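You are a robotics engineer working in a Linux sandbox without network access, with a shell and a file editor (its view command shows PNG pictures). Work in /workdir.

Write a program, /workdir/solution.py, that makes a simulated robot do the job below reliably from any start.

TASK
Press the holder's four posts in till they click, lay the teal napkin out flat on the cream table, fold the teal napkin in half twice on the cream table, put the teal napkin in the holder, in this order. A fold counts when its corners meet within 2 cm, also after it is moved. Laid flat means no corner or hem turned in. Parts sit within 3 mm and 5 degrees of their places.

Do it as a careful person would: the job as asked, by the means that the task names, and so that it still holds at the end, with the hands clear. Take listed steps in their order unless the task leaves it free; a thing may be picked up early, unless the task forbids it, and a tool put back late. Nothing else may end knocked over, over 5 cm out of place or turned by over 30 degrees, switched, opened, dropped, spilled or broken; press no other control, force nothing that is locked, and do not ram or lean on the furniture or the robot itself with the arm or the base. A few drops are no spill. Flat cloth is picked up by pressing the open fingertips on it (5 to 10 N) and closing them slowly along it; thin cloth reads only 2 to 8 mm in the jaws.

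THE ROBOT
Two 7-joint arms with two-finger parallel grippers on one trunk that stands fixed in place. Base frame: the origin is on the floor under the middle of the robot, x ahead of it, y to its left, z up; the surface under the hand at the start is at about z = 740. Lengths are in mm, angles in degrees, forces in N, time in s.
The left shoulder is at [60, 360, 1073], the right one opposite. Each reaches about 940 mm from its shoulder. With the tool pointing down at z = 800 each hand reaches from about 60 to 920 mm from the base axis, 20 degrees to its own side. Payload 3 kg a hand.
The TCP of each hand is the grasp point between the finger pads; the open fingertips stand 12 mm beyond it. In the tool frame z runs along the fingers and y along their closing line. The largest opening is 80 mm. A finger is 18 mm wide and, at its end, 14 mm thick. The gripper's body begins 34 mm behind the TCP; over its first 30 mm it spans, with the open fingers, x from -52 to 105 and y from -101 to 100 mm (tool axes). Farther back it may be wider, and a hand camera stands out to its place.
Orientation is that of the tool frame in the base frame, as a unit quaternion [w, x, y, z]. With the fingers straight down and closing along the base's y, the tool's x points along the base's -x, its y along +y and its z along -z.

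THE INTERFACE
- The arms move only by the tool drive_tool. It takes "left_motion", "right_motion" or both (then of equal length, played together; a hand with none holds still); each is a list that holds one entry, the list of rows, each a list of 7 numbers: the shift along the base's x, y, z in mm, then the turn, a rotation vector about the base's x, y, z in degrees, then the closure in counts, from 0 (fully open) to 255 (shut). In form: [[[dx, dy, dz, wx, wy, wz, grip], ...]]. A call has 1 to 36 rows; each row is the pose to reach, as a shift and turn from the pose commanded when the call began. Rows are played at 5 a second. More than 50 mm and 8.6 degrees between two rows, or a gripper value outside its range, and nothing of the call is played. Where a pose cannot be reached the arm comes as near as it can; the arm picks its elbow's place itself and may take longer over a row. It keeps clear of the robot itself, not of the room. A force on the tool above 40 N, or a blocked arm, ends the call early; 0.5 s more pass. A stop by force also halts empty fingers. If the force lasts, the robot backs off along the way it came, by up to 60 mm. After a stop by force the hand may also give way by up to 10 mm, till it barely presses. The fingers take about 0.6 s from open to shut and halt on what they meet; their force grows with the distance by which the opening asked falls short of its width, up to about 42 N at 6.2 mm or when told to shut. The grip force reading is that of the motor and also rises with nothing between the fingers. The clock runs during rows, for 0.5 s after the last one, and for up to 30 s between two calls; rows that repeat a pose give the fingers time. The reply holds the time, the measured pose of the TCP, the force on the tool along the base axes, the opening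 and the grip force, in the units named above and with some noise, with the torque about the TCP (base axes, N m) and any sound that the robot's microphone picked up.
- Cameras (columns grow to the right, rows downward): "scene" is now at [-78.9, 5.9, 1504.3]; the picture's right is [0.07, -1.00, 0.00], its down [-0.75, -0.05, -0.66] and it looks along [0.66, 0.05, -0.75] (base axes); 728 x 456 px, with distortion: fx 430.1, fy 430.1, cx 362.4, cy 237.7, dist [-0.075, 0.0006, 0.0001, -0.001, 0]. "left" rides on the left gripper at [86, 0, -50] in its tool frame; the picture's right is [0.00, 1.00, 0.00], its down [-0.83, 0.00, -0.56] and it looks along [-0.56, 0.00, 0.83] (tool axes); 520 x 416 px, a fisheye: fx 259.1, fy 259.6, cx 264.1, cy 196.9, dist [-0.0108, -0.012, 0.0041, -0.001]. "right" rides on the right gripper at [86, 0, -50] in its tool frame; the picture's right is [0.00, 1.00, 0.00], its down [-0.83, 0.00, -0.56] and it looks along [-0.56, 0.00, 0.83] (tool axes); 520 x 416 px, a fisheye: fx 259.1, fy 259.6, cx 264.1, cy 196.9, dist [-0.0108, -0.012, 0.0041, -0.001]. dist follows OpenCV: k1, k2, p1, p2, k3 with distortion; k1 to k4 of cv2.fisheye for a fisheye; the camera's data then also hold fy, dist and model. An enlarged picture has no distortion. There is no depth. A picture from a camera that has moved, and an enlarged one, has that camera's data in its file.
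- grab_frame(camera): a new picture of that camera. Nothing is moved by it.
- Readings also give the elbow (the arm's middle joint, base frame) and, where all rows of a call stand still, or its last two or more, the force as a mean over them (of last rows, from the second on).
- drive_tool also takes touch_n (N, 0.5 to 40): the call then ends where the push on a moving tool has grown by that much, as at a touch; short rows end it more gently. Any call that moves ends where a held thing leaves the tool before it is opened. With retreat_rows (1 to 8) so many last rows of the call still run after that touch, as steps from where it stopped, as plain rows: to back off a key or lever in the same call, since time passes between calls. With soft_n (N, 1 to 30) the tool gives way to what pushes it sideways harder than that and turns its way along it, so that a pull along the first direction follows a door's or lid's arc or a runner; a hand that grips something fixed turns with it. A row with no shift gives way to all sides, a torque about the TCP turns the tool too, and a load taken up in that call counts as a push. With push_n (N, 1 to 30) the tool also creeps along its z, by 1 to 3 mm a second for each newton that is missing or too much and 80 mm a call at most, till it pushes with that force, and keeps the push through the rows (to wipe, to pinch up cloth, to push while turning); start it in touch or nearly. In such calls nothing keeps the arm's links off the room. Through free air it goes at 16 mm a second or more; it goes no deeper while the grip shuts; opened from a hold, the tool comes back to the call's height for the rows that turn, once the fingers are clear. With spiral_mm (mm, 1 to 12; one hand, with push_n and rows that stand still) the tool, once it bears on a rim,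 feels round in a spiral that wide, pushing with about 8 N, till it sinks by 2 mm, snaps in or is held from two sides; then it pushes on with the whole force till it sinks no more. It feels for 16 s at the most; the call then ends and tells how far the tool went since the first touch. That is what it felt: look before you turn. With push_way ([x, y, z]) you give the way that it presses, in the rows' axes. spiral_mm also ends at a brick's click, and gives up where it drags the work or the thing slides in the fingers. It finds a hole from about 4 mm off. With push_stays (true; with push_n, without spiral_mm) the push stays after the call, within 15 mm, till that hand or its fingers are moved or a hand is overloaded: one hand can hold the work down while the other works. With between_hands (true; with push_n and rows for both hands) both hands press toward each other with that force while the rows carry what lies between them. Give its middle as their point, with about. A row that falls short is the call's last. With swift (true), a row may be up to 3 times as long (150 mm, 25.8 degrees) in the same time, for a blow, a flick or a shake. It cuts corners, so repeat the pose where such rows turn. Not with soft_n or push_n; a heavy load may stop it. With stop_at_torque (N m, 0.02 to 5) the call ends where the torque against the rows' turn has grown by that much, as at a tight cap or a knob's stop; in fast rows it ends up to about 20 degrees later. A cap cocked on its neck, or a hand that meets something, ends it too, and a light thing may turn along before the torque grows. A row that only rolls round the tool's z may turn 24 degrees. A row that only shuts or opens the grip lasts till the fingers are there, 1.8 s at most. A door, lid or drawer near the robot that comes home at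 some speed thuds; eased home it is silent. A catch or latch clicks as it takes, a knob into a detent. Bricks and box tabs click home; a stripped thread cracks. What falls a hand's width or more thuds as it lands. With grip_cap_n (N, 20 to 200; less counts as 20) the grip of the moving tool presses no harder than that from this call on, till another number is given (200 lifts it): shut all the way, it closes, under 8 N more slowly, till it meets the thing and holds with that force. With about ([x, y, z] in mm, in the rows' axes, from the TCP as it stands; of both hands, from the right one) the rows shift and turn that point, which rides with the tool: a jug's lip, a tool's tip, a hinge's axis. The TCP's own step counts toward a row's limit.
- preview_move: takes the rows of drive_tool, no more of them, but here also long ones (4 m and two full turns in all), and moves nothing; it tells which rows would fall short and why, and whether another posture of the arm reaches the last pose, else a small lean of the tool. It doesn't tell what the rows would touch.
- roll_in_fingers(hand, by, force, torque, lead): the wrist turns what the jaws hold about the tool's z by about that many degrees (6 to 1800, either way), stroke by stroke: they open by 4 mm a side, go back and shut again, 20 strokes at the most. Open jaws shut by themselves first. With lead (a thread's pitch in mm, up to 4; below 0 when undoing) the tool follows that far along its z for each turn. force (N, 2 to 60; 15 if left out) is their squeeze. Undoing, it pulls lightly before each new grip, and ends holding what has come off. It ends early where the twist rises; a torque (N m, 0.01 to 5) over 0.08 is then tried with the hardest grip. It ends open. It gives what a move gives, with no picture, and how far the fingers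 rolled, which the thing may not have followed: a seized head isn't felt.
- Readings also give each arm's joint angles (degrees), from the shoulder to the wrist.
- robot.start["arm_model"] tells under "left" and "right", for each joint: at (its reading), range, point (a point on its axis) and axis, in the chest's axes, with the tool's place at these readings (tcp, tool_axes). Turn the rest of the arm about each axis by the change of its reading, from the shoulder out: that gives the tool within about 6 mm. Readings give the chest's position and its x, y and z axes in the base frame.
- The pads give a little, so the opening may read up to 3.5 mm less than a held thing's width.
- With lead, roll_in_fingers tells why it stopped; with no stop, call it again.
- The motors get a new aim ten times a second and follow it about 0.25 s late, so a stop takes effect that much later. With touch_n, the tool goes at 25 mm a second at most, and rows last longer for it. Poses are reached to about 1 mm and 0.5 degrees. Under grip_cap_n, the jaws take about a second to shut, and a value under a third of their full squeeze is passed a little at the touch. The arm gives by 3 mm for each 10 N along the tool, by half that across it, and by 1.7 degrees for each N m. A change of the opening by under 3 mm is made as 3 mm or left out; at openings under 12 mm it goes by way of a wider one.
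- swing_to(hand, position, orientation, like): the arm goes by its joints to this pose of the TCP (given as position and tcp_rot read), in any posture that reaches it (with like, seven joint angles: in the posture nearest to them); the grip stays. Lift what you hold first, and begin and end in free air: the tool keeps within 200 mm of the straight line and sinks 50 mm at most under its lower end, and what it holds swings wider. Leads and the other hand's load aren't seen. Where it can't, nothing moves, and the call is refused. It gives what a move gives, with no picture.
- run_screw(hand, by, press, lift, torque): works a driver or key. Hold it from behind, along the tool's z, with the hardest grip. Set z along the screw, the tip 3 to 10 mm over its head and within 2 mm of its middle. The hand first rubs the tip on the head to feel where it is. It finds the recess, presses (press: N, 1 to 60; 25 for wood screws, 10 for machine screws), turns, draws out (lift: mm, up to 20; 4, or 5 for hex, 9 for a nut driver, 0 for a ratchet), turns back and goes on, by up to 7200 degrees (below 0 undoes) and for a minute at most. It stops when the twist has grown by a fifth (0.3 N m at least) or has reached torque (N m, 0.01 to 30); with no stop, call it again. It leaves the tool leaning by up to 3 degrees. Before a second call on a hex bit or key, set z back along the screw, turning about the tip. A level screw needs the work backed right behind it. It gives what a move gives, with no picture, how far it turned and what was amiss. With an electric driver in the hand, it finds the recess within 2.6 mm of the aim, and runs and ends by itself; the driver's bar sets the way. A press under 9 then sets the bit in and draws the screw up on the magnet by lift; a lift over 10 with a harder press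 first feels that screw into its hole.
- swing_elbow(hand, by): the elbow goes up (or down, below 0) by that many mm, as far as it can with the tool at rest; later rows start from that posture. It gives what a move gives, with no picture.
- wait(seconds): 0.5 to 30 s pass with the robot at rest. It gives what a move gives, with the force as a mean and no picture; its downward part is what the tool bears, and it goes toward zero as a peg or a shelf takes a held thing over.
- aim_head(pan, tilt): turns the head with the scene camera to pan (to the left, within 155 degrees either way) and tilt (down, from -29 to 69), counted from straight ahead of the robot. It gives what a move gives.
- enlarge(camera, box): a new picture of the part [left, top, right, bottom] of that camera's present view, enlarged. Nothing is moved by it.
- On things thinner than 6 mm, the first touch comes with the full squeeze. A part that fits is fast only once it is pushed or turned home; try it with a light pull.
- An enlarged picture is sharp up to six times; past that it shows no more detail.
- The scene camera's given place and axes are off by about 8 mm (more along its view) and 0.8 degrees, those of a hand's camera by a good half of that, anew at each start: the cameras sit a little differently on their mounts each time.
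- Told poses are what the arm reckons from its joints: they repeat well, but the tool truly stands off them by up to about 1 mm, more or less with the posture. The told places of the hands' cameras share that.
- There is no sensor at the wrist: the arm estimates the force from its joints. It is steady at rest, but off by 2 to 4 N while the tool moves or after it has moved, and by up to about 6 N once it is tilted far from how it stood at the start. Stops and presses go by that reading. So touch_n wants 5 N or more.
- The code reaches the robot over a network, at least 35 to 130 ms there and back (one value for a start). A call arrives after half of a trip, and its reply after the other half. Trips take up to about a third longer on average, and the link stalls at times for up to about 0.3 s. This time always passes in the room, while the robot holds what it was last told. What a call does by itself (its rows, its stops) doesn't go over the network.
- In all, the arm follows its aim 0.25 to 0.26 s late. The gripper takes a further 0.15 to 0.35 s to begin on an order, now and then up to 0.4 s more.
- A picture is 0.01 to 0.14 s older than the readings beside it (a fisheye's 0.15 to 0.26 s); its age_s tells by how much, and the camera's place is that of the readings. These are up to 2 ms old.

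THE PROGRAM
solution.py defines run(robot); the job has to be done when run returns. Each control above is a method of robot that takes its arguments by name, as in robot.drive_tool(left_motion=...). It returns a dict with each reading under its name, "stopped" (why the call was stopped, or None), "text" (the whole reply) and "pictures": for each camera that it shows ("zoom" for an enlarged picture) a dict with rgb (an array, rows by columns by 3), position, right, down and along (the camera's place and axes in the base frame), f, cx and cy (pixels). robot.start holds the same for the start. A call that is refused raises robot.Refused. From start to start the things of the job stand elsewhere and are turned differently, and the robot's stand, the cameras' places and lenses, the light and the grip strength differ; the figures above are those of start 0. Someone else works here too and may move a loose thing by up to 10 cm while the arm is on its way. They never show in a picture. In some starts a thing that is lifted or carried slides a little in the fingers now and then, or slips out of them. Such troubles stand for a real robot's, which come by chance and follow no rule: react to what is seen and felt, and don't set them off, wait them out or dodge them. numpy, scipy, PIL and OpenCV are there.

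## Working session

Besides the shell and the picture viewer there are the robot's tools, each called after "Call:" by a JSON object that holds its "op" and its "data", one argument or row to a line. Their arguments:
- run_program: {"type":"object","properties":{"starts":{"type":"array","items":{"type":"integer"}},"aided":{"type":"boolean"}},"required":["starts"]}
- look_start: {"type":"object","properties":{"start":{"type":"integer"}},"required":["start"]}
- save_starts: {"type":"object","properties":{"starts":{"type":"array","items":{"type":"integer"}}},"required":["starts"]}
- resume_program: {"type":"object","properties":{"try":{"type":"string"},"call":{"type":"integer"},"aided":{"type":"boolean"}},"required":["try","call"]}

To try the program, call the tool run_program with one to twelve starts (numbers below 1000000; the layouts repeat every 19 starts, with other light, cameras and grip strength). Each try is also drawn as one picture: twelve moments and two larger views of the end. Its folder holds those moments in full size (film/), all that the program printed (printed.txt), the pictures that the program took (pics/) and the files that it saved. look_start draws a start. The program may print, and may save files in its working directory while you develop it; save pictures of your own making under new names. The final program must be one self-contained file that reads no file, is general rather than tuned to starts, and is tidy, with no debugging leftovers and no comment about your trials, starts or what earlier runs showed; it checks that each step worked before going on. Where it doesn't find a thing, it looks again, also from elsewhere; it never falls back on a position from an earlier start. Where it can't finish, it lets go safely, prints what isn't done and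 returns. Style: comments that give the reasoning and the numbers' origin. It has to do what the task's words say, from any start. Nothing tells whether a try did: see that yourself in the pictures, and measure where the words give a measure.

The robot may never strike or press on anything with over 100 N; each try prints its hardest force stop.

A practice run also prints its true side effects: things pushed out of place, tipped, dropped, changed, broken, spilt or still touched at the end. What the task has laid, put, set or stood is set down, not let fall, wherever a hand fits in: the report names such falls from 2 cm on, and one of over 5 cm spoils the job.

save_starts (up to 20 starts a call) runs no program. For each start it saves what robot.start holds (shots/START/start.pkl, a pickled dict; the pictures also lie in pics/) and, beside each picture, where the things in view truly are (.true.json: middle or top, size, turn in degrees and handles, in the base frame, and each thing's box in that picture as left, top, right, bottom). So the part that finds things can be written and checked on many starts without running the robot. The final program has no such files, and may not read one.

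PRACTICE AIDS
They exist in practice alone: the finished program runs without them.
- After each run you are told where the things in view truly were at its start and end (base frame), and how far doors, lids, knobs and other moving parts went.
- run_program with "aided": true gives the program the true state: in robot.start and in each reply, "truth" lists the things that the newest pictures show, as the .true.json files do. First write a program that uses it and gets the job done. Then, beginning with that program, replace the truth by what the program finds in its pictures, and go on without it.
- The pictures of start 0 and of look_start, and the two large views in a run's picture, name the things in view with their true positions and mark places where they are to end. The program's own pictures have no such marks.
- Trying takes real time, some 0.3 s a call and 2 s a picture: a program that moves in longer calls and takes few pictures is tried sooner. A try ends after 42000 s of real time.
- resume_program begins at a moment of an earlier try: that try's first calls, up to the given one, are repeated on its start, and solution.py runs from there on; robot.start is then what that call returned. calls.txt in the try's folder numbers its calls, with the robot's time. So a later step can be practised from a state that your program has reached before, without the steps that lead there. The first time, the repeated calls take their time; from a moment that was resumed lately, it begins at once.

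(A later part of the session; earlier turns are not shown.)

```bash
cd /workdir && cat src/g_napkin.py
```

```text
# ---- Steps 2 to 4: the napkin ----

STRETCHES = (420.0, 380.0, 340.0)   # corners are held about 320 apart along a hem, 450 across the middle
EDGE_LOOP = 50.0        # how much of the folded napkin is in the jaws when they hold its edge
SLANT = -60.0           # the way in which the first fold is laid; both arms still reach round it
LIP = 8.0               # the first fold leaves so much of the lower half showing, for a finger to bear on
TEAL_AREA = (NAPKIN - LINE) ** 2
POINTED = 46.0          # 14 mm behind its tip an open corner is 30 to 39 wide, one that is turned in over 50
PASSABLE, ASKEW = 20.0, 50.0
NEAREST_X = 310.0       # the hands fold up no closer to the trunk
LOW_REACH = 810.0       # from the shoulder, with as much lean as keeps the hand's camera off the table
# By what the napkin is held: how far it then trails, how deep it hangs, and (way to go, height) at the end of laying it.
LANDING = ((55, 32), (22, 9), (0, 8))
LAYS = {"tip": (440.0, 415.0, LANDING), "tips": (345.0, 318.0, LANDING), "crease": (165.0, 165.0, LANDING),
        "hem": (370.0, 355.0, ((70, 50), (0, 30))), "flip": (370.0, 355.0, ((70, 50), (0, 18)))}
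RIM_TILT, RIM_JAWS, RIM_IN = 10, 52.0, 4.0  # DEV


class Napkin:
    """Lays the napkin flat, folds it twice and puts it in the holder."""

    def __init__(self, room):
        self.room, self.rig, self.hands = room, room.rig, Hands(room)
        self.near, self.far = room.table[0] + np.array([-0.5, 0.5]) * TABLE_SIZE[0]
        self.laid = None    # where the hands last let go, and the way they were going
        self.tried = []     # (hand, place) of the pinches made so far
        self.chance = np.random.default_rng(0)

    @property
    def spot(self):
        """Where the napkin is folded: at 655 mm both wrists are well bent, if the far wall leaves room."""
        x = min(655.0, self.room.table[0] + 35)
        return np.array([x, max(x - 575, self.room.table[1] + 32)])     # the holder needs the room on its right

    def clear_lane(self):
        """Slides the holder to the table's right edge; the work is done between it and the block."""
        room = self.room
        room.slide_holder(np.array([750.0, room.table[1] - TABLE_SIZE[1] / 2 + 142,
                                    90 * round(room.holder[2] / 90)]), 15.0, 8.0)
        room.refind_block()
        right = placed(rectangle(HOLDER_SIDE, HOLDER_SIDE), room.holder)[:, 1].max()
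        left = placed(rectangle(*BLOCK_SIZE), room.block)[:, 1].min()
        room.lane = min(right + 280, max((right + left) / 2, left - 225))
        log("lane", round(self.room.lane), "near", round(self.near), "between", round(right), round(left)); dump_state(room)  # DEV

    def see(self, tag="", level=TABLE_Z + 2):
        """The napkin's outline from the head, which turns if it has to search."""
        room = self.room
        room.park()
        for aim in HEAD_AIMS:
            view, cream = room.look_from(aim), room.cream["scene"]
            rough = Outline(view, cream, room.table, level)
            if rough.found:
                low, high = rough.points.min(0) - 60, rough.points.max(0) + 60
                view = self.rig.enlarge(view, [(x, y, level) for x in (low[0], high[0]) for y in (low[1], high[1])])
                outline = Outline(view, cream, room.table, level)
                if outline.found:
                    keep(room, tag, view); log("SEE", tag, "#%d" % (len(SAVED) - 1), outline.box.round(), round(outline.length), round(outline.width), "fill", round(outline.fill, 3), "cell", outline.cells[[15, 7, 3]].round(2).tolist(), "area", round(outline.area / 1000), "C", sum(t.true for t in outline.tips), told(self.rig), "t", round(self.rig.now["time_s"]))  # DEV
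                    return outline
        raise Trouble("the napkin is not to be seen")

    def sight(self, outline, pinches, poses):
        """Hovers, and returns each hand's view and the shift that it calls for; None if that fails."""
        if not self.hands.hover(pinches, poses):
            log("  hover failed", self.hands.poses())  # DEV
            return None
        views, shifts = {}, {}
        for hand, pinch in pinches.items():
            view, cream = self.room.look(hand), self.room.cream[hand]
            shift, agreement = outline.shift_to(view, cream, pinch.place)
            keep(self.room, "hover", view, hand); log("  shift", hand, shift, round(agreement, 2))  # DEV
            if agreement < 0.3:     # it has been moved; flat cloth in its place scores 0.8 and more, a heap 0.5
                return None
            found = pinch.corner and find_corner(view, cream, pinch.corner[0] + shift, *pinch.corner[1:], 26.0)
            if pinch.corner: log("  end", hand, found and found[0] - pinch.corner[0], found and near_truth(self.rig, found[0], *pinch.corner[1:]))  # DEV
            views[hand], shifts[hand] = view, found[0] - pinch.corner[0] if found else shift
        return views, shifts

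    def lay_way(self, hold, end, ahead, grip):
        """The way that lays the hanging cloth down behind the hands, which stop at `end`.

        Where there is room, the hem first touches on a slope of 1 in 3, so it trails and cannot tuck
        under; from then on the hands go ahead faster than they sink, which draws the cloth straight.
        """
        (length, hang, last), angle = LAYS[grip], wrap(angle_of(ahead), 180)
        for lead in (140, 110, 80, 55, 30, 10, -15, -30)[0 if hold.gap else 3:]:
            start = end - (length + lead) * ahead
            if start[0] > NEAREST_X and self.hands.passable([hold.poses(start, TOUCH_Z + hang + 35, angle)]):
                break
        marks = ((length + lead, hang + 35), (length + lead, hang + 5), (length - 25, hang - 55)) + last
        return [hold.poses(end - back * ahead, TOUCH_Z + z, angle) for back, z in marks]

    # -- laying it flat --

    def open_corner(self, place, out):
        """Looks at the corner near that place and brushes it if it is blunt; returns where it is, and if it is pointed."""
        room = self.room
        for brushed in (False, True):
            stroke = self.hands.stroke(place, out)
            if stroke is None:
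                log("  no stroke", place)  # DEV
                break
            hand, lookout, way = stroke
            room.park([OTHER[hand]])
            room.travel(hand, lookout, rest=1)
            view = room.look(hand)
            found = find_tip(view, room.cream[hand], place, out)
            keep(room, "corner", view, hand); log("  corner", hand, place.astype(int), found and (found[0].astype(int), found[1]), corner_truth(self.rig, view, place))  # DEV
            if found is None:
                break
            way, place = [pose.moved(at(found[0] - place, 0)) for pose in way], found[0]
            if found[1] < POINTED:
                return place, True
            if brushed or not all(room.clear(hand, pose, 0.0) for pose in way):
                break
            room.travel(hand, way[0].at_height(TRAVEL_Z))
            self.hands.brush(hand, way)
        return place, False

    def trailed(self, place):
        """How far behind the hands a place lay when they last let go."""
        return 0.0 if self.laid is None else (self.laid[0] - place) @ self.laid[1]

    def lay_flat(self):
        """Takes the napkin up and lays it down till it lies flat, and returns its outline."""
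        creased, grip = 0, None
        for _ in range(45):
            outline = self.see("s0")
            if outline.area > 0.72 * TEAL_AREA and outline.fill > 0.83:
                # Corners that were held by their tips may have turned under; a brush would set that crease.
                every = grip in ("hem", "flip") or outline.cells[15] > 0.78 and outline.area > 0.96 * TEAL_AREA
                corners = [self.open_corner(tip.place, out) for tip, out in sorted(outline.corners(), key=lambda c: c[1][1])
                           if tip.opening < 135 and (every or self.trailed(tip.place) > 190)]
                blunt = [place for place, pointed in corners if not pointed]
                outline = self.see("s0b")
                # A hem turned in leaves its cells under 0.7; ridges left by the fingers take them to 0.72 at worst.
                if (len(corners) == 4 and not blunt and outline.cells[15] > 0.7 and outline.fill > 0.935
                        and outline.area > 0.955 * TEAL_AREA):
                    log('FLAT')  # DEV
                    return outline
                for tip in outline.tips:
                    tip.blunt = any(dist(tip.place, place) < 45 for place in blunt)
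                # What stays turned in after hanging free is creased under; face down, it can be brushed open.
                tucked = outline.area > 0.85 * TEAL_AREA and any(self.trailed(place) > 190 for place in blunt)
                creased += 3 * tucked + (grip == "hem")
                log(" blunt", [b.astype(int) for b in blunt], "creased", creased)  # DEV
            for _, grip, pinches, way in self.moves(outline):
                flip = creased >= {"hem": 3, "tips": 9, "tip": np.inf}[grip]
                grip = "flip" if flip and grip == "hem" else grip
                if self.spread(outline, grip, pinches, -way if flip else way):
                    if flip: log(" flipped")  # DEV
                    creased *= not flip
                    break
            else:
                raise Trouble("no part of the napkin can be reached")
        raise Trouble("the napkin would not lie flat")

    def tip_worth(self, tip):
        """How likely a tip is one of the napkin's corners; they hang lowest, so they trail when it is laid down."""
        if tip.blunt:
            return 0.0
        return ((3.0 if tip.true else np.interp(tip.opening, (60, 100, 140), (1.6, 1.0, 0.2)))
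                + np.interp(self.trailed(tip.place), (70, 220), (0, 2)))

    def pair_worth(self, outline, a, b):
        """How likely two tips are the ends of one hem; from those the napkin hangs flat."""
        span, line = dist(a.place, b.place), unit(b.place - a.place)
        worth = self.tip_worth(a) + self.tip_worth(b) + np.interp(span, (150, 340, 390, 430), (0, 1.5, 1.5, -3))
        # Between opposite corners the outline is much longer than a hem.
        worth += np.interp(abs(wrap(a.along - b.along, outline.girth)), (400, 480), (0, -5))
        # A true corner's hems run off at 135 degrees to its way out.
        return worth + sum(np.interp(tip.out @ way, (-0.96, -0.86, -0.5, -0.2), (-2, 1.5, 1.5, 0))
                           for tip, way in ((a, line), (b, -line)) if tip.true)

    def tip_pinch(self, tip):
        """A corner buckles best along a hem. A blunt tip may be a corner that is turned in; the pinch keeps behind that."""
        depth = 48 if tip.blunt else 38 if tip.true else np.interp(tip.opening, (100, 115), (38, 48))
        return Pinch(tip.place - depth * tip.out, angle_of(tip.out) + 45, free=True)

    def moves(self, outline):
        """(worth, grip, pinches, way along x) of the ways to take the napkin up and lay it down more open.

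        An edge is drawn the way it faces, so the cloth doesn't turn over in the fingers.
        """
        moves = [(self.tip_worth(tip) - dist(tip.place, SHOULDER[hand][:2]) / 300, "tip", {hand: self.tip_pinch(tip)}, -1)
                 for tip in outline.tips for hand in HANDS]
        for left, right in itertools.permutations(outline.tips, 2):
            span, angle = dist(left.place, right.place), wrap(angle_of(left.place - right.place) - 90)
            pinches = {"left": self.tip_pinch(left), "right": self.tip_pinch(right)}
            # The arms need more room when one hand is behind the other, and most with the right one ahead.
            if (not -60 < angle < 100 or dist(*(pinch.place for pinch in pinches.values()))
                    < np.interp(angle, (-60, -30, 35, 60), (260, 165, 165, 210))):
                continue
            worth = self.pair_worth(outline, left, right) - abs(angle) / 50
            way = 1 if ((left.place + right.place) / 2 - outline.middle) @ heading(angle) > 0 else -1
            whole = outline.wholeness(left.place, right.place) if 315 < span < 390 else 0.0
            moves.append((worth + 4 * whole, "tips", pinches, way))
            if whole > 0.5 and all(tip.opening < 122 and not tip.blunt for tip in (left, right)):
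                rakes = {hand: hem_pinch(tip.place, -way * heading(angle), -SIDE[hand] * heading(angle + 90))
                         for hand, tip in zip(HANDS, (left, right))}
                moves.append((worth + 3 + 8 * whole, "hem", rakes, way))

        def rank(move):     # a pinch that has left the cloth where it was is not worth making again and again
            repeats = sum(hand in move[2] and dist(place, move[2][hand].place) < 12 for hand, place in self.tried[-12:])
            return repeats - move[0] - 0.6 * self.chance.random()

        return sorted(moves, key=rank)

    def spread(self, outline, grip, pinches, way):
        """Takes the napkin up by those pinches, draws it taut and lays it down; False if no way is found."""
        hands, lane, high = self.hands, self.room.lane, TOUCH_Z + LAYS[grip][1] + 35
        # A single tip is drawn aslant, so that it and the corner that trails each come to lie on one hand's side.
        ahead, middle = heading(130) if grip == "tip" else way * heading(0), np.array([600.0, lane])

        def end(hold):      # either way, the near hem then lies where the left hand can lift it high
            if way < 0:
                return np.array([max(self.near + 22, 425) + 25 * (grip != "hem"), lane + 160 * (grip == "tip")])
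            reach = SHOULDER["right"][0] + math.sqrt(LOW_REACH ** 2 - (lane - hold.gap / 2 - SHOULDER["right"][1]) ** 2)
            return np.array([min(reach, max(815, self.near + 400), self.far - 125), lane])

        def lift(hold):
            return hold.lift_way(middle, high)

        def lay(hold, gap=0.0):
            hold.gap = hold.gap and max(hold.gap, gap)
            return [hold.poses(middle, high)] + self.lay_way(hold, end(hold), ahead, grip)

        poses = hands.plan(pinches, lambda hold: lift(hold) + lay(hold, STRETCHES[-1] if grip == "tips" else 295))
        if poses is None:
            return False
        log(" move", grip, way, {h: p.place.astype(int) for h, p in pinches.items()})  # DEV
        self.tried += [(hand, pinch.place) for hand, pinch in pinches.items()]
        sights = self.sight(outline, pinches, poses)
        if sights is None:
            return True
        poses = shifted(poses, sights[1])
        hands.pinch(poses)
        for hand, pose in poses.items():
            deeper = pose.moved(at(12 * unit(outline.middle - pose.p[:2]), 0))
            if not hands.holds(hand) and pinches[hand].free and self.room.clear(hand, deeper, 56.0):
                hands.pinch({hand: deeper}, 56.0)
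        if all(map(hands.holds, poses)) and hands.carry(lift(Hold(hands.poses())), 200):
            hands.untwist()
            if grip == "tips":
                hands.draw_taut(next((gap for gap in STRETCHES if hands.passable(lay(Hold(hands.poses()), gap))), 320), 8.0)
            else:
                hands.draw_taut(Hold(hands.poses()).gap + 40, 3.0)
            log("  hang", round(Hold(hands.poses()).gap), [self.rig.width(h) for h in poses])  # DEV
            self.laid, down = (end(Hold(hands.poses())), ahead), lay(Hold(hands.poses()))
            if hands.carry(down[1:2], 150, rest=4) and hands.carry(down[2:], 150) and grip == "hem":
                hands.iron_out()
                return True
        hands.let_go()
        return True

    # -- folding --

    def take_edge(self, outline, facing, length, pinch_at, route):
        """Takes up the edge that faces about that way by its ends, if a route then leads on; True if both hands hold."""
        out, reach = outline.side(facing)
        along = {hand: SIDE[hand] * np.sign(out[0]) * left_of(-out) for hand in HANDS}
        pinches = {hand: pinch_at(outline.box[:2] + reach * out - length / 2 * along[hand], -out, along[hand]) for hand in HANDS}
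        poses = self.hands.plan(pinches, route)
        sights = poses and self.sight(outline, pinches, poses)
        if not sights:
            log("  no edge", poses, {h: self.hands.stances(h, p) for h, p in pinches.items()})  # DEV
            return False
        return self.take(shifted(poses, sights[1]),
                         {hand: level_grid(pinch.corner[0] + sights[1][hand], -out, along[hand], (4, 20), (8, 34))
                          for hand, pinch in pinches.items() if pinch.step})

    def take(self, poses, patches):
        """Pinches, and lets go again unless all hold and each hand sees its patch of table bared of every layer."""
        hands = self.hands
        held = hands.pinch(poses)
        probe(hands, "held")  # DEV
        for hand, patch in patches.items():
            left_behind = teal_in(self.room.look(hand), self.room.cream[hand], patch).mean()
            log("  left behind", hand, round(left_behind, 2))  # DEV
            held = held and left_behind < 1.3
        if not held:
            hands.shift(-18 * UP, speed=40)
            hands.let_go()
        return held

    def arc(self, hold, hem, ahead, foot):
        """The last quarter of a fold, up to 30 mm over the lower half, which lies `ahead` of its hem.

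        The fingertips end `foot` short of that hem, and keep inside the circle that would draw the cloth taut.
        """
        marks = [[NAPKIN / 2, 4] + (NAPKIN / 2 - foot - slack) * heading(turn)
                 for turn, slack in ((102, 26), (119, 26), (135, 22), (151, 12), (164, 10))] + [(foot + 1, 30)]
        return [hold.poses(hem + s * ahead, TOUCH_Z + z, wrap(angle_of(ahead), 180)) for s, z in marks]

    def fold_over(self, way, hem, ahead, foot, spans):
        """Goes that way and on along the arc; True if the hands still hold at its end.

        The hands' cameras see where the lower half's corners have come to lie, and the arc is set by that.
        They are to end {hand: span} to each side of the middle between the hands.
        """
        hands, hold = self.hands, Hold(self.hands.poses())
        for part, speed in ((slice(0, 3), 140), (slice(3, 4), 100)):
            if not hands.carry(way + self.arc(hold, hem, ahead, foot)[part], speed, rest=2):
                return False
            way, line, middles = [], np.sign(ahead[0]) * left_of(ahead), {}
            for hand in HANDS:
                view, out = self.room.look(hand), SIDE[hand] * line
                found = find_corner(view, self.room.cream[hand], hem + spans[hand] * out, ahead, -out, 50.0)
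                keep(self.room, "arc", view, hand); log("  lying", hand, found and ((found[0] - spans[hand] * out - hem) @ np.array([ahead, line]).T, near_truth(self.rig, found[0], ahead, -out)))  # DEV
                if found is not None:
                    middles[hand] = found[0] - spans[hand] * out
            if len(middles) == 2:
                # The ends are a span apart along the line, so what they differ by square to it is the hem's turn.
                ahead = unit(ahead - line * ((middles["left"] - middles["right"]) @ ahead) / sum(spans.values()))
            hem = np.mean(list(middles.values()), 0) if middles else hem
        return hands.carry(self.arc(hold, hem, ahead, foot)[4:], 70)

    def fold_first(self, outline):
        """Lifts the napkin by its near hem, lays its lower half down aslant, and comes back over that.

        Aslant, because the hands can't stand behind each other as close as the second fold would need.
        """
        hands, ahead, foot = self.hands, heading(SLANT), HEM_INSET + 3 + LIP
        hem, hang = self.spot - NAPKIN / 4 * ahead, NAPKIN - HEM_INSET
        # The lower hem is drawn along the table for 100 mm before more of the cloth comes down, so it trails.
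        # More than half is laid down; rolling that back keeps the upper half taut.
        marks = ((-50, hang - 28), (25, hang - 72), (NAPKIN / 2 + 38, hang - NAPKIN / 2 - 58))

        def lead(hold):
            return next((s for s in (-140, -120, -100) if hold.poses(hem + s * ahead, TOUCH_Z + hang + 35, SLANT)), -80)

        def run_up(hold):
            return [hold.poses(hem + s * ahead, TOUCH_Z + z, SLANT) for s, z in ((lead(hold), hang + 8), *marks)]

        def lift(hold):
            return hold.lift_way(hem + lead(hold) * ahead, TOUCH_Z + hang + 35, SLANT)

        def route(hold):    # the cameras have to be on the side of the lower hem
            return max(map(abs, hold.yaws.values())) < 45 and lift(hold) + run_up(hold) + self.arc(hold, hem, ahead, foot)

        if self.take_edge(outline, 180, NAPKIN, hem_pinch, route):
            if hands.carry(lift(Hold(hands.poses())), 180):
                hands.untwist()
                hands.draw_taut(Hold(hands.poses()).gap + 40, 3.0)
                probe(hands, "hang")  # DEV
                if self.fold_over(run_up(Hold(hands.poses())), hem, ahead, foot, dict.fromkeys(HANDS, NAPKIN / 2)):
                    return hands.iron_out()
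            hands.let_go()

    def fold_second(self, outline):
        """Lifts the strip by its middle, so that it hangs doubled, and lays it down.

        An end of two layers could only be taken by a deep loop, which would leave its corners creased.
        The left fingers stand on their edges on the lower layer's lip; the upper one rises with that.
        """
        hands, ahead = self.hands, outline.side(0)[0]
        line, angle = left_of(ahead), angle_of(ahead)
        rim = outline.box[:2] + outline.width / 2 * line
        pinches = {"left": Pinch(rim - 9 * line, angle + 90, RIM_JAWS, tilts=(RIM_TILT, 15, 7), tilt=RIM_TILT),
                   "right": Pinch(rim - 172 * line, angle + 90, RIM_JAWS, tilts=(0, 6, 12, -6))}

        def lift(hold):
            return hold.lift_way(self.spot - 100 * ahead, TOUCH_Z + LAYS["crease"][1] + 35, angle)

        def route(hold):
            return heading(hold.yaws["left"] + hold.angle) @ line < 0 and lift(hold) + self.lay_way(hold, self.spot, ahead, "crease")

        poses = hands.plan(pinches, route)
        sights = poses and self.sight(outline, pinches, poses)
        if not sights:
            log("  no middle", poses)  # DEV
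            return
        views, shifts = sights

        def edge(hand, guess, inward):
            return find_edge(views[hand], self.room.cream[hand], guess, inward)

        # Each camera sees both ends; they face each other, so their errors cancel.
        ends = [[edge(hand, outline.box[:2] - way * NAPKIN / 2 * ahead, way * ahead) for way in (1, -1)] for hand in HANDS]
        along = [(near - far) / 2 for near, far in ends if None not in (near, far)] or [shifts["left"] @ ahead]
        across = edge("left", rim, -line)
        rim += np.mean(along) * ahead + (shifts["left"] @ line if across is None else -across) * line
        heel = poses["left"].p + poses["left"].rot @ [FINGER[0] / 2, 0, TIP]
        C = corners(self.rig); log("  middle", ends, across, shifts["left"] @ np.array([ahead, line]).T, C is not None and ((C[:, :2] - rim) @ np.array([ahead, line]).T).round().astype(int).tolist())  # DEV
        if self.take(shifted(poses, dict.fromkeys(HANDS, rim - RIM_IN * line - heel[:2])),
                     {"left": level_grid(rim, -line, ahead, (10, 22), (-8, 8))}):
            hold = Hold(hands.poses())
            down = self.lay_way(hold, self.spot, ahead, "crease")
            if hands.carry(lift(hold) + down[:1], 120, rest=4):
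                probe(hands, "hang")  # DEV
                hands.carry(down[1:], 90)
                probe(hands, "down")  # DEV
            hands.let_go()

    def strip_misfit(self, outline):
        """About how far the corners are from meeting: each half sticks out by half of it."""
        return max(abs(outline.length - 367), 2 * abs(outline.width - 189), 400 * (0.945 - outline.fill))

    def square_misfit(self, outline):
        return max(2 * abs(outline.length - 192), abs(outline.width - 180), 400 * (0.945 - outline.fill))

    # -- into the holder --

    def fetch_holder(self, outline):
        """Slides the holder to where both hands reach it, just to the right of the folded napkin."""
        room = self.room
        room.slide_holder(np.array([580.0, outline.points[:, 1].min() - 155, 90 * round(room.holder[2] / 90)]), 10.0, 10.0)

    def load(self, outline):
        """Takes the folded napkin by its far edge, which is the second crease, and lays it down between the posts."""
        hands, holder = self.hands, self.room.holder
        angle, hang = wrap(holder[2], 90), NAPKIN / 2 - EDGE_LOOP
        # The corners pass 15 mm over the posts; at the end the hands' bodies are just over them.
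        marks = ((-95, hang + 70), (-100, hang + 8), (-60, hang - 15), (-10, 75), (30, 36), (NAPKIN / 4 - EDGE_LOOP, 22))

        def route(hold):
            lay = [hold.poses(holder[:2] + s * heading(angle), HOLDER_Z + TIP + z, angle) for s, z in marks]
            high = HOLDER_Z + TIP + marks[0][1]
            over = hold.lift_way(holder[:2] + marks[0][0] * heading(angle), high, angle)
            return [poses and {h: pose.at_height(high) for h, pose in poses.items()} for poses in over] + lay[1:]

        if self.take_edge(outline, SLANT + 90, NAPKIN / 2, edge_pinch, route):
            way = route(Hold(hands.poses()))
            if hands.carry(way[:5], 130, rest=4):
                probe(hands, "hang")  # DEV
                hands.carry(way[5:], 70)
            probe(hands, "down")  # DEV
            hands.let_go()

    def is_loaded(self, outline):
        own = own_places(outline.points, self.room.holder)
        return np.abs(own).max() < 125 and outline.length < 205 and outline.width > 145 and outline.fill > 0.88

    def halve(self, outline, fold, misfit):
        """Makes a fold and checks it; returns the folded napkin's outline, or None if it has come out wrong."""
        area = outline.area
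        for _ in range(3):
            fold(outline)
            probe(self.hands, "after")  # DEV
            outline = self.see(fold.__name__)
            gaps(self.rig, fold.__name__, heading(SLANT + 90)); top_view(self, outline, fold.__name__)  # DEV
            if outline.area < 0.92 * area:     # else it has not been got hold of
                break
        log(" misfit", round(misfit(outline)))  # DEV
        return outline if misfit(outline) < PASSABLE else None

    def put_in_holder(self, outline):
        """True once the folded napkin is seen to lie between the posts."""
        for _ in range(3):
            self.fetch_holder(outline)
            outline = self.see("fetched")
            if self.square_misfit(outline) > ASKEW:
                break
            self.load(outline)
            probe(self.hands, "after")  # DEV
            outline = self.see("loaded", HOLDER_Z + 6)
            gaps(self.rig, "loaded", heading(0)); top_view(self, outline, "loaded")  # DEV
            if self.is_loaded(outline):
                return True
        return False

    def run(self):
        """Where a step has failed its check, it all begins again with laying the napkin flat."""
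        for _ in range(5):
            self.clear_lane()
            outline = self.halve(self.lay_flat(), self.fold_first, self.strip_misfit)
            outline = outline and self.halve(outline, self.fold_second, self.square_misfit)
            if outline and self.put_in_holder(outline):
                return
            outline = self.see()
            if self.room.level_at(outline.middle) > TABLE_Z:
                self.hands.heap_aside(outline, [])
        raise Trouble("the napkin is not folded and in the holder")
```

```bash
cd /workdir && cat src/f_cloth.py
```

```text
# ---- Handling cloth ----

PINCH_JAWS = 44.0           # narrower jaws raise no ridge in a cloth this stiff
PINCH_PUSH = 7.0            # the task gives 5 to 10 N
HEM_INSET, HEM_FOOT = 4.0, 11.0     # a hem is held so far in from it, with so much beyond the outer finger
LAYER = 0.67                # the cloth's thickness
HOLDING = (0.9, 9.0)        # one layer reads about 1.8 in the jaws and four 4.5; empty ones up to 0.7
ARM_GAP = 185.0             # arms that come closer dodge each other, the left elbow toward the wall
TOUCH_Z = TABLE_Z + TIP     # the TCP with the fingertips on the table
OVER_POSTS = 835.0          # the TCP with the fingertips 10 mm over a post
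# A brush, as (way out from a corner's tip, fingertips over the table): high enough to turn a
# standing flap of 16 mm over by its tip, and then down on that flap.
BRUSH = ((-40, 6), (-12, 9), (12, 9), (12, 1))


class Pinch:
    """Where open jaws come down on the cloth, and the angle across which they close; if `free`, others will do.

    The hand shifts by `sweep` as they close; at half the jaws' width one finger stands still and the other rakes.
    If that one is on the bare table, `step` is the thickness of the cloth under the first.
    A pinch that has to be exact names the `corner` (place, way inward, way along) by which it is set.
    Of its `tilts`, those near `tilt` are the best.
    """

    def __init__(self, place, angle, jaws=PINCH_JAWS, sweep=(0.0, 0.0), free=False, step=0.0, corner=None,
                 tilts=(0, 6, -6, 12, -15, 22, -28), tilt=0):
        self.place, self.angle, self.jaws, self.free, self.tilt = np.array(place), angle, jaws, free, tilt
        self.sweep, self.step, self.corner, self.tilts = np.array(sweep), step, corner, tilts

    def roll(self, opening):
        """The lean that keeps both fingertips down at that opening."""
        return math.degrees(self.step / (max(opening, 12.0) + FINGER[1])) * unit(self.sweep)


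def hem_pinch(corner, inward, along):
    """Rakes a single corner along its hem, so that no more than a short foot is left beyond the fingers."""
    return Pinch(corner + HEM_INSET * inward + (PINCH_JAWS / 2 + HEM_FOOT) * along, angle_of(inward),
                 sweep=PINCH_JAWS / 2 * along, corner=(corner, inward, along))


def edge_pinch(corner, inward, along):
    """Pushes the edge of four layers up against a finger that pins them; a pinch on top would take only one."""
    jaws = 66.0     # a shorter span would not buckle
    return Pinch(corner + (jaws / 2 - 6) * inward + 17 * along, angle_of(along), jaws, jaws / 2 * inward,
                 step=4 * LAYER, corner=(corner, inward, along), tilts=range(-5, 21, 5))


def arm_gap(poses):
    """The least distance between the middles of two arms, from above the hands to the elbows."""
    def line(hand, pose):
        wrist, z = wrist_of(hand, pose), pose.rot[:, 2]
        joints = np.array([pose.p - 150 * z, pose.p - WRIST_BACK * z, wrist, elbow_of(hand, wrist)])
        return np.linspace(joints[:-1], joints[1:], 12).reshape(-1, 3)

    return spatial.distance.cdist(*itertools.starmap(line, poses.items())).min() if len(poses) == 2 else np.inf


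class Hold:
    """The hands that hold the cloth, moving as one body. Its angle is square to the line between them;
    a single hand turns and leans with its arm."""

    def __init__(self, poses):
        places = [poses[hand].p[:2] for hand in HANDS if hand in poses]
        self.middle, self.gap = np.mean(places, 0), dist(places[0], places[-1])
        self.angle = wrap(angle_of(places[0] - places[-1]) - 90) if self.gap else bearing(*poses, self.middle)
        self.yaws = {hand: pose.yaw - self.angle for hand, pose in poses.items()}
        # Hands that stand close keep their lean along that line, which holds their wrists apart.
        self.splays = {hand: pose.lean @ heading(self.angle + 90) if 0 < self.gap < 220 else 0.0 for hand, pose in poses.items()}

    def poses(self, middle, z, angle=0.0):
        """The hands' poses there, leaning along that angle as little as their reach allows; or None."""
        angle = angle if self.gap else bearing(*self.yaws, middle)
        ahead = heading(angle)
        places = {hand: middle + SIDE[hand] * self.gap / 2 * left_of(ahead) for hand in self.yaws}
        # Where a wrist runs out of turn, it twists the cloth a little.
        yaws = {hand: np.clip(np.clip(yaw + angle, *(bearing(hand, places[hand]) + 0.99 * np.array(ROLL_RANGE[hand]))),
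                              yaw + angle - 20, yaw + angle + 20) for hand, yaw in self.yaws.items()}
        # The right hand may lean back some more, to keep its wrist off the left forearm.
        for lean, duck in itertools.product((0, 8, -8, 16, -16, 24, -24, 32, -32, 40, -40, 48, 56),
                                            (0, 8, 16, 24) if self.gap and angle < -20 else (0,)):
            poses = {hand: Pose(at(places[hand], z), yaws[hand],
                                (lean - duck * (hand == "right")) * ahead + self.splays[hand] * left_of(ahead)) for hand in places}
            if all(reaches(hand, pose) for hand, pose in poses.items()) and arm_gap(poses) >= ARM_GAP:
                return poses
        return None

    def lift_way(self, middle, z, angle=0.0):
        """Up by 200 mm at the most, and on in an even turn to that place."""
        low = min(z, TOUCH_Z + 200)
        return [self.poses(self.middle + t * (middle - self.middle), low + t * (z - low),
                           self.angle + t * (angle - self.angle)) for t in np.linspace(0, 1, 5)]


def shifted(poses, shifts):
    """The hands' poses, each shifted level. Hands that stand close keep their gap, or the arms would dodge each other."""
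    hold = Hold(poses)
    if 0 < hold.gap < 175:
        line = left_of(heading(hold.angle))
        mean = np.mean([shift @ line for shift in shifts.values()])
        shifts = {hand: shift + (mean - shift @ line) * line for hand, shift in shifts.items()}
    return {hand: pose.moved(at(shifts[hand], 0)) for hand, pose in poses.items()}


class Hands:
    """Pinches, carries and lets go of the napkin."""

    def __init__(self, room):
        self.room, self.rig = room, room.rig
        self.pinches = {}
        self.raked = {}     # to which side of its heading each hand has raked: 1, -1, or 0 for a plain pinch

    # -- planning --

    @staticmethod
    def apart(poses):
        """Whether the hands' bodies keep 8 mm between them, and the arms as much as the robot wants."""
        if arm_gap(poses) < ARM_GAP:
            return False
        body = np.vstack([np.reshape(np.meshgrid(*map(np.linspace, low, high, (4, 9, 3))), (3, -1)).T
                          for low, high in HAND_BOXES])
        return all(np.linalg.norm(own - np.clip(own, low, high), axis=1).min() > 8
                   for own in ((one.p + body @ one.rot.T - other.p) @ other.rot
                               for one, other in itertools.permutations(poses.values(), 2))
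                   for low, high in HAND_BOXES)

    def passable(self, way):
        """Whether shut hands may stand at each of a list of {hand: pose}."""
        return all(way) and all(all(self.room.clear(hand, pose, 0.0) for hand, pose in poses.items()) and self.apart(poses)
                                for poses in way)

    def stances(self, hand, pinch):
        """(cost, pose) of the best ways in which a hand can make that pinch."""
        out = []
        for turn in np.arange(-360, 361, 22.5 if pinch.free else 180):
            yaw = wrap(pinch.angle, 180) + turn
            poses = (tilted(at(pinch.place, self.room.level_at(pinch.place) + dip(tilt)), yaw, tilt) for tilt in pinch.tilts)
            # With the wrist nearly straight the arm misjudges its push, by as much as 60 N.
            poses = (pose for pose in poses if self.room.clear(hand, pose, pinch.jaws)
                     and wrist_bend(hand, pose) > (24 if pinch.free else 18))
            out += [(0.3 * abs(wrap(turn, 90)) + abs(pose.tilt - pinch.tilt) ** 1.1 + 0.1 * abs(yaw - bearing(hand, pinch.place))
                     + 20 * (wrist_bend(hand, pose) < 24), pose)
                    for pose in itertools.islice(poses, 1 if pinch.free else None)]
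        return sorted(out, key=lambda option: option[0])[:7 if pinch.free else None]

    def approach(self, poses):
        """The way to over those poses; the wrists do their turning while the hands are still far apart."""
        def between(hand, along, turned):
            start, end = self.rig.pose(hand), poses[hand].at_height(TRAVEL_Z + 30)
            turn = start.blend(end, turned)
            return Pose(start.blend(end, along).p, turn.yaw, turn.lean)

        return [{hand: between(hand, *shares) for hand in poses} for shares in ((0.3, 0.5), (0.6, 1), (1, 1))]

    def plan(self, pinches, route):
        """The best poses for {hand: pinch} from which `route` finds the hold a clear way; or None."""
        options = itertools.product(*(self.stances(hand, pinch) for hand, pinch in pinches.items()))
        previews = 0
        for option in sorted(options, key=lambda option: sum(cost for cost, _ in option)):
            poses = {hand: pose for hand, (_, pose) in zip(pinches, option)}
            way = self.apart(poses) and route(Hold(poses))
            if way and self.passable(way):
                if self.rig.can_follow(self.approach(poses) + [poses] + way):
                    return poses
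                previews += 1
                if previews == 3:
                    break
        return None

    # -- moving --

    def holds(self, hand):
        return HOLDING[0] < self.rig.width(hand) < HOLDING[1]

    def poses(self, hands=None):
        return {hand: self.rig.pose(hand) for hand in hands or self.pinches}

    def shift(self, by, hands=None, **options):
        return self.rig.go({hand: pose.moved(by) for hand, pose in self.poses(hands).items()}, **options)

    def untwist(self):
        """Rows twist the left arm bit by bit, which would send its elbow to the wall once the hand is drawn in."""
        if "left" in self.pinches and self.rig.now["left_joint angles"][2] < -8:
            self.room.untwist(9.0)

    def hover(self, pinches, poses):
        """Takes the open hands to over their poses; False if they didn't get there."""
        self.pinches = dict(pinches)
        jaws = max(pinch.jaws for pinch in pinches.values())
        way = self.approach(poses)
        self.rig.follow({h: [stop[h] for stop in way] + [pose.at_height(TRAVEL_Z)] for h, pose in poses.items()},
                        speed=225, opening=jaws, rest=1)
        self.untwist()
        return all(dist(self.rig.pose(h).p, pose.at_height(TRAVEL_Z).p) < 8 for h, pose in poses.items())

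    def descend(self, poses, jaws=None):
        """Comes down to those poses; from a post's height on by touch, since things may have been moved."""
        self.rig.go({h: pose.at_height(max(min(self.rig.pose(h).p[2], OVER_POSTS), pose.p[2] + 20)) for h, pose in poses.items()},
                    speed=150, opening=jaws)
        self.rig.go(poses, speed=40, touch_n=12)

    def press(self, force, hands):
        """Lets the hands creep down till they push with that force."""
        for _ in range(5):
            self.rig.play({h: [(self.rig.pose(h), self.rig.opening[h])] * 5 for h in hands}, push_n=force, push_way=STRAIGHT_DOWN)
            if min(self.rig.force(hand)[2] for hand in hands) > 0.7 * force:
                break

    def work_jaws(self, opening, shifts, push=0.0):
        """Takes the jaws evenly to an opening while each hand of {hand: shift} shifts level, with that push if any.

        A fingertip that moves on the bare table may judder, which reads as a push and ends the call; then it goes on.
        """
        starts, done = {hand: self.rig.opening[hand] for hand in shifts}, dict.fromkeys(shifts, 0.0)

        def row(hand, pose, t):
            gaps = [starts[hand] + share * (opening - starts[hand]) for share in (done[hand], t)]
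            roll = self.pinches[hand].roll(min(gaps)) - self.pinches[hand].roll(gaps[0])
            return Pose(pose.p + at((t - done[hand]) * shifts[hand], 0), pose.yaw, pose.lean + roll), gaps[1]

        for _ in range(5):
            rows = max(2, round(10 * (1 - min(done.values()))))
            steps = {h: [row(h, pose, t) for t in [*np.linspace(done[h], 1, rows + 1)[1:], 1, 1]]
                     for h, pose in self.poses(shifts).items()}
            if not self.rig.play(steps, **(dict(push_n=push, push_way=STRAIGHT_DOWN) if push else {}))["stopped"]:
                break
            for hand in shifts:
                done[hand] = np.clip((self.rig.width(hand) - starts[hand]) / (opening - starts[hand]), 0, 1)
                self.rig.opening[hand] = self.rig.width(hand) if self.rig.width(hand) > 12 else opening
            if push:
                self.press(push, shifts)

    def pinch(self, poses, jaws=None):
        """From above, presses the fingers on the cloth, closes them and lifts a little; True if all hold."""
        pinches = {hand: self.pinches[hand] for hand in poses}
        self.raked.update({h: round(unit(pinches[h].sweep) @ heading(pose.yaw + 90)) for h, pose in poses.items()})
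        self.descend({h: Pose(pose.p + 10 * UP, pose.yaw, pose.lean + pinches[h].roll(pinches[h].jaws))
                      for h, pose in poses.items()}, jaws)
        l0 = [self.rig.pose(h).lean for h in poses]  # DEV
        self.press(PINCH_PUSH, poses)
        off = [np.r_[self.rig.pose(h).p[2] - poses[h].p[2], self.rig.pose(h).lean - l] for h, l in zip(poses, l0)]; f = [self.rig.force(h)[2] for h in poses]  # DEV
        self.work_jaws(0.0, {h: pinch.sweep for h, pinch in pinches.items()}, PINCH_PUSH)
        self.rig.go({h: Pose(self.rig.pose(h).p + 20 * UP, pose.yaw, pose.lean) for h, pose in poses.items()}, speed=60)
        log("  pinch", *poses.values(), "off", *off, "F", np.array(f), "w", [self.rig.width(h) for h in poses], "t", self.rig.now["time_s"])  # DEV
        return all(map(self.holds, poses))

    def carry(self, way, speed, rest=1):
        """Takes the hands through a list of {hand: pose}; True if they get to its end and still hold.

        A call also ends early where a part of the cloth slips or an elbow has to dodge, so it goes on from there.
        """
        way = list(filter(None, way))
        for _ in range(4 if way else 0):
            way = [self.poses()] + way
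            reply = self.rig.follow({h: [poses[h] for poses in way[1:]] for h in self.pinches}, speed, rest=rest)
            now = self.poses()
            if all(dist(now[h].p, way[-1][h].p) < 8 for h in now) or not all(map(self.holds, now)):
                if not all(map(self.holds, now)): log("  lost", now, [self.rig.width(h) for h in now])  # DEV
                return all(map(self.holds, now))
            log("  short", now, [l for l in reply["text"].splitlines() if "out of reach" in l])  # DEV
            leg = np.argmin([sum(dist(a[h].p, now[h].p) + dist(now[h].p, b[h].p) - dist(a[h].p, b[h].p) for h in now)
                             for a, b in zip(way, way[1:])])
            if "blocked" in str(reply["stopped"]) or max(np.linalg.norm(self.rig.force(hand)) for hand in now) > 25:
                self.rig.go({h: pose.blend(way[leg][h], 40 / max(dist(pose.p, way[leg][h].p), 40)) for h, pose in now.items()})
                self.room.mind_elbow("left")
                break
            way = way[leg + 1:]
        return False

    def draw_taut(self, most, ease):
        """Parts the hands slowly till the cloth pulls, and eases off, or till they are `most` apart."""
        hold = Hold(self.poses())

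        def part(by, **options):
            way = at(left_of(heading(hold.angle)) * by / 2, 0)
            return self.rig.go({h: pose.moved(SIDE[h] * way) for h, pose in self.poses().items()}, **options)

        if len(self.pinches) == 2 and hold.gap < most and part(most - hold.gap, speed=14, touch_n=6)["stopped"]:
            f = [self.rig.force(h)[1] for h in HANDS]  # DEV
            part(-ease, speed=40)
            log("  taut", round(hold.gap), round(Hold(self.poses()).gap), np.array(f), np.array([self.rig.force(h)[1] for h in HANDS]))  # DEV

    def set_down(self):
        """Where a carry has ended early, one hand keeps the cloth and takes it down to the middle of the lane."""
        high = [h for h, pose in self.poses().items() if self.holds(h) and pose.p[2] > self.room.level_at(pose.p) + TIP + 40]
        if high:
            hand = max(high, key=HANDS.index)
            log("  set down", self.poses())  # DEV
            if self.pinches.pop(OTHER[hand], None):
                self.rig.set_jaws([OTHER[hand]], PINCH_JAWS)
                self.room.park([OTHER[hand]])
            spot = np.array([self.room.table[0] - 20, self.room.lane])
            goal = self.room.pose_at(hand, at(within_reach(hand, spot, 730.0), OVER_POSTS))
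            self.room.travel(hand, goal, TOUCH_Z + 250, speed=150)
            self.descend({hand: goal.at_height(self.room.level_at(goal.p) + TIP + 14)})

    def rise(self):
        self.shift(40 * UP, speed=70)
        self.rig.go({h: pose.at_height(max(pose.p[2], TRAVEL_Z + 55)) for h, pose in self.poses().items()})

    def let_go(self, way=-1):
        """Opens the jaws and rises. After a rake the finger that stood still does so again; with `way` 1, the other."""
        self.set_down()
        jaws = min(FULL_OPEN, 14 + max(pinch.jaws for pinch in self.pinches.values()))
        self.work_jaws(jaws, {h: way * self.raked[h] * jaws / 2 * heading(pose.yaw + 90) for h, pose in self.poses().items()})
        self.rise()

    def iron_out(self):
        """From 30 mm up, lays a held hem down and draws its corners out under the outer fingers.

        The hands come down inward, so the feet beyond the fingers trail and cannot tuck under.
        """
        line = left_of(heading(Hold(self.poses()).angle))
        self.rig.go({h: Pose(at(pose.p[:2] - SIDE[h] * 12 * line, TOUCH_Z + 6), pose.yaw, pose.lean)
                     for h, pose in self.poses().items()}, speed=40)
        self.press(4.0, HANDS)
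        probe(self, "down")  # DEV
        jaws = PINCH_JAWS + HEM_FOOT + 3
        self.work_jaws(jaws, {h: SIDE[h] * (12 + jaws / 2) * line for h in HANDS}, 4.0)
        self.rise()

    def heap_aside(self, outline, avoid):
        """Lifts the napkin by a pinch near its middle, but off the places to avoid, and heaps it on open table."""
        spot = self.room.open_spot(130.0)

        def route(hold):
            return [hold.poses(place, TOUCH_Z + z) for place, z in
                    ((hold.middle, 150), (hold.middle, 350), (spot - [50, 0], 350), (spot, 150), (spot + [40, 0], 25))]

        places = [place for place in Chart(outline.middle, 120.0, 20.0).grid(0)[..., :2].reshape(-1, 2)
                  if outline.depth(place) > 20 and all(dist(place, other) > 45 for other in avoid)]
        for place, hand in itertools.product(sorted(places, key=lambda place: dist(place, outline.middle)), HANDS):
            pinches = {hand: Pinch(place, 0, 56.0, free=True)}
            poses = self.plan(pinches, route)
            if poses:
                if self.hover(pinches, poses) and self.pinch(poses):
                    self.carry(route(Hold(self.poses())), 120)
                return self.let_go()

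    def stroke(self, place, out):
        """(hand, pose to look from, poses of a brush outward over a corner); or None.

        The camera stands over the cloth, since from outside a flap that stands up would look like the point.
        """
        strokes = []
        for hand, tilt, turn in itertools.product(HANDS, (0, 12, -15, 22, -28), range(-180, 181, 15)):
            yaw = bearing(hand, place) + turn
            cost = abs(tilt) + 0.05 * abs(turn) - 10 * SIDE[hand] * out[1] - 60 * min(heading(yaw) @ out, 0.3)
            strokes.append((cost, hand, yaw, tilt))
        for _, hand, yaw, tilt in sorted(strokes):
            way = [tilted(at(place + step * out, TABLE_Z + dip(tilt) + gap), yaw, tilt) for step, gap in BRUSH]
            lookout = tilted(at(place - 70 * out + (50 - 2.8 * tilt) * heading(yaw), TRAVEL_Z), yaw, tilt)
            if (all(self.room.clear(hand, pose, 0.0) for pose in (way[0], way[-1], lookout))
                    and all(reaches(hand, pose.at_height(TRAVEL_Z + 55)) for pose in (way[0], lookout))):
                return hand, lookout, way
        return None

    def brush(self, hand, way):
        """Makes that stroke with shut fingers, and rests on the corner, since a crease gives slowly."""
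        self.descend({hand: way[0]}, 0.0)
        self.rig.follow({hand: way[1:]}, speed=25, rest=8, touch_n=12)
        self.shift(25 * UP, [hand], speed=80)
```

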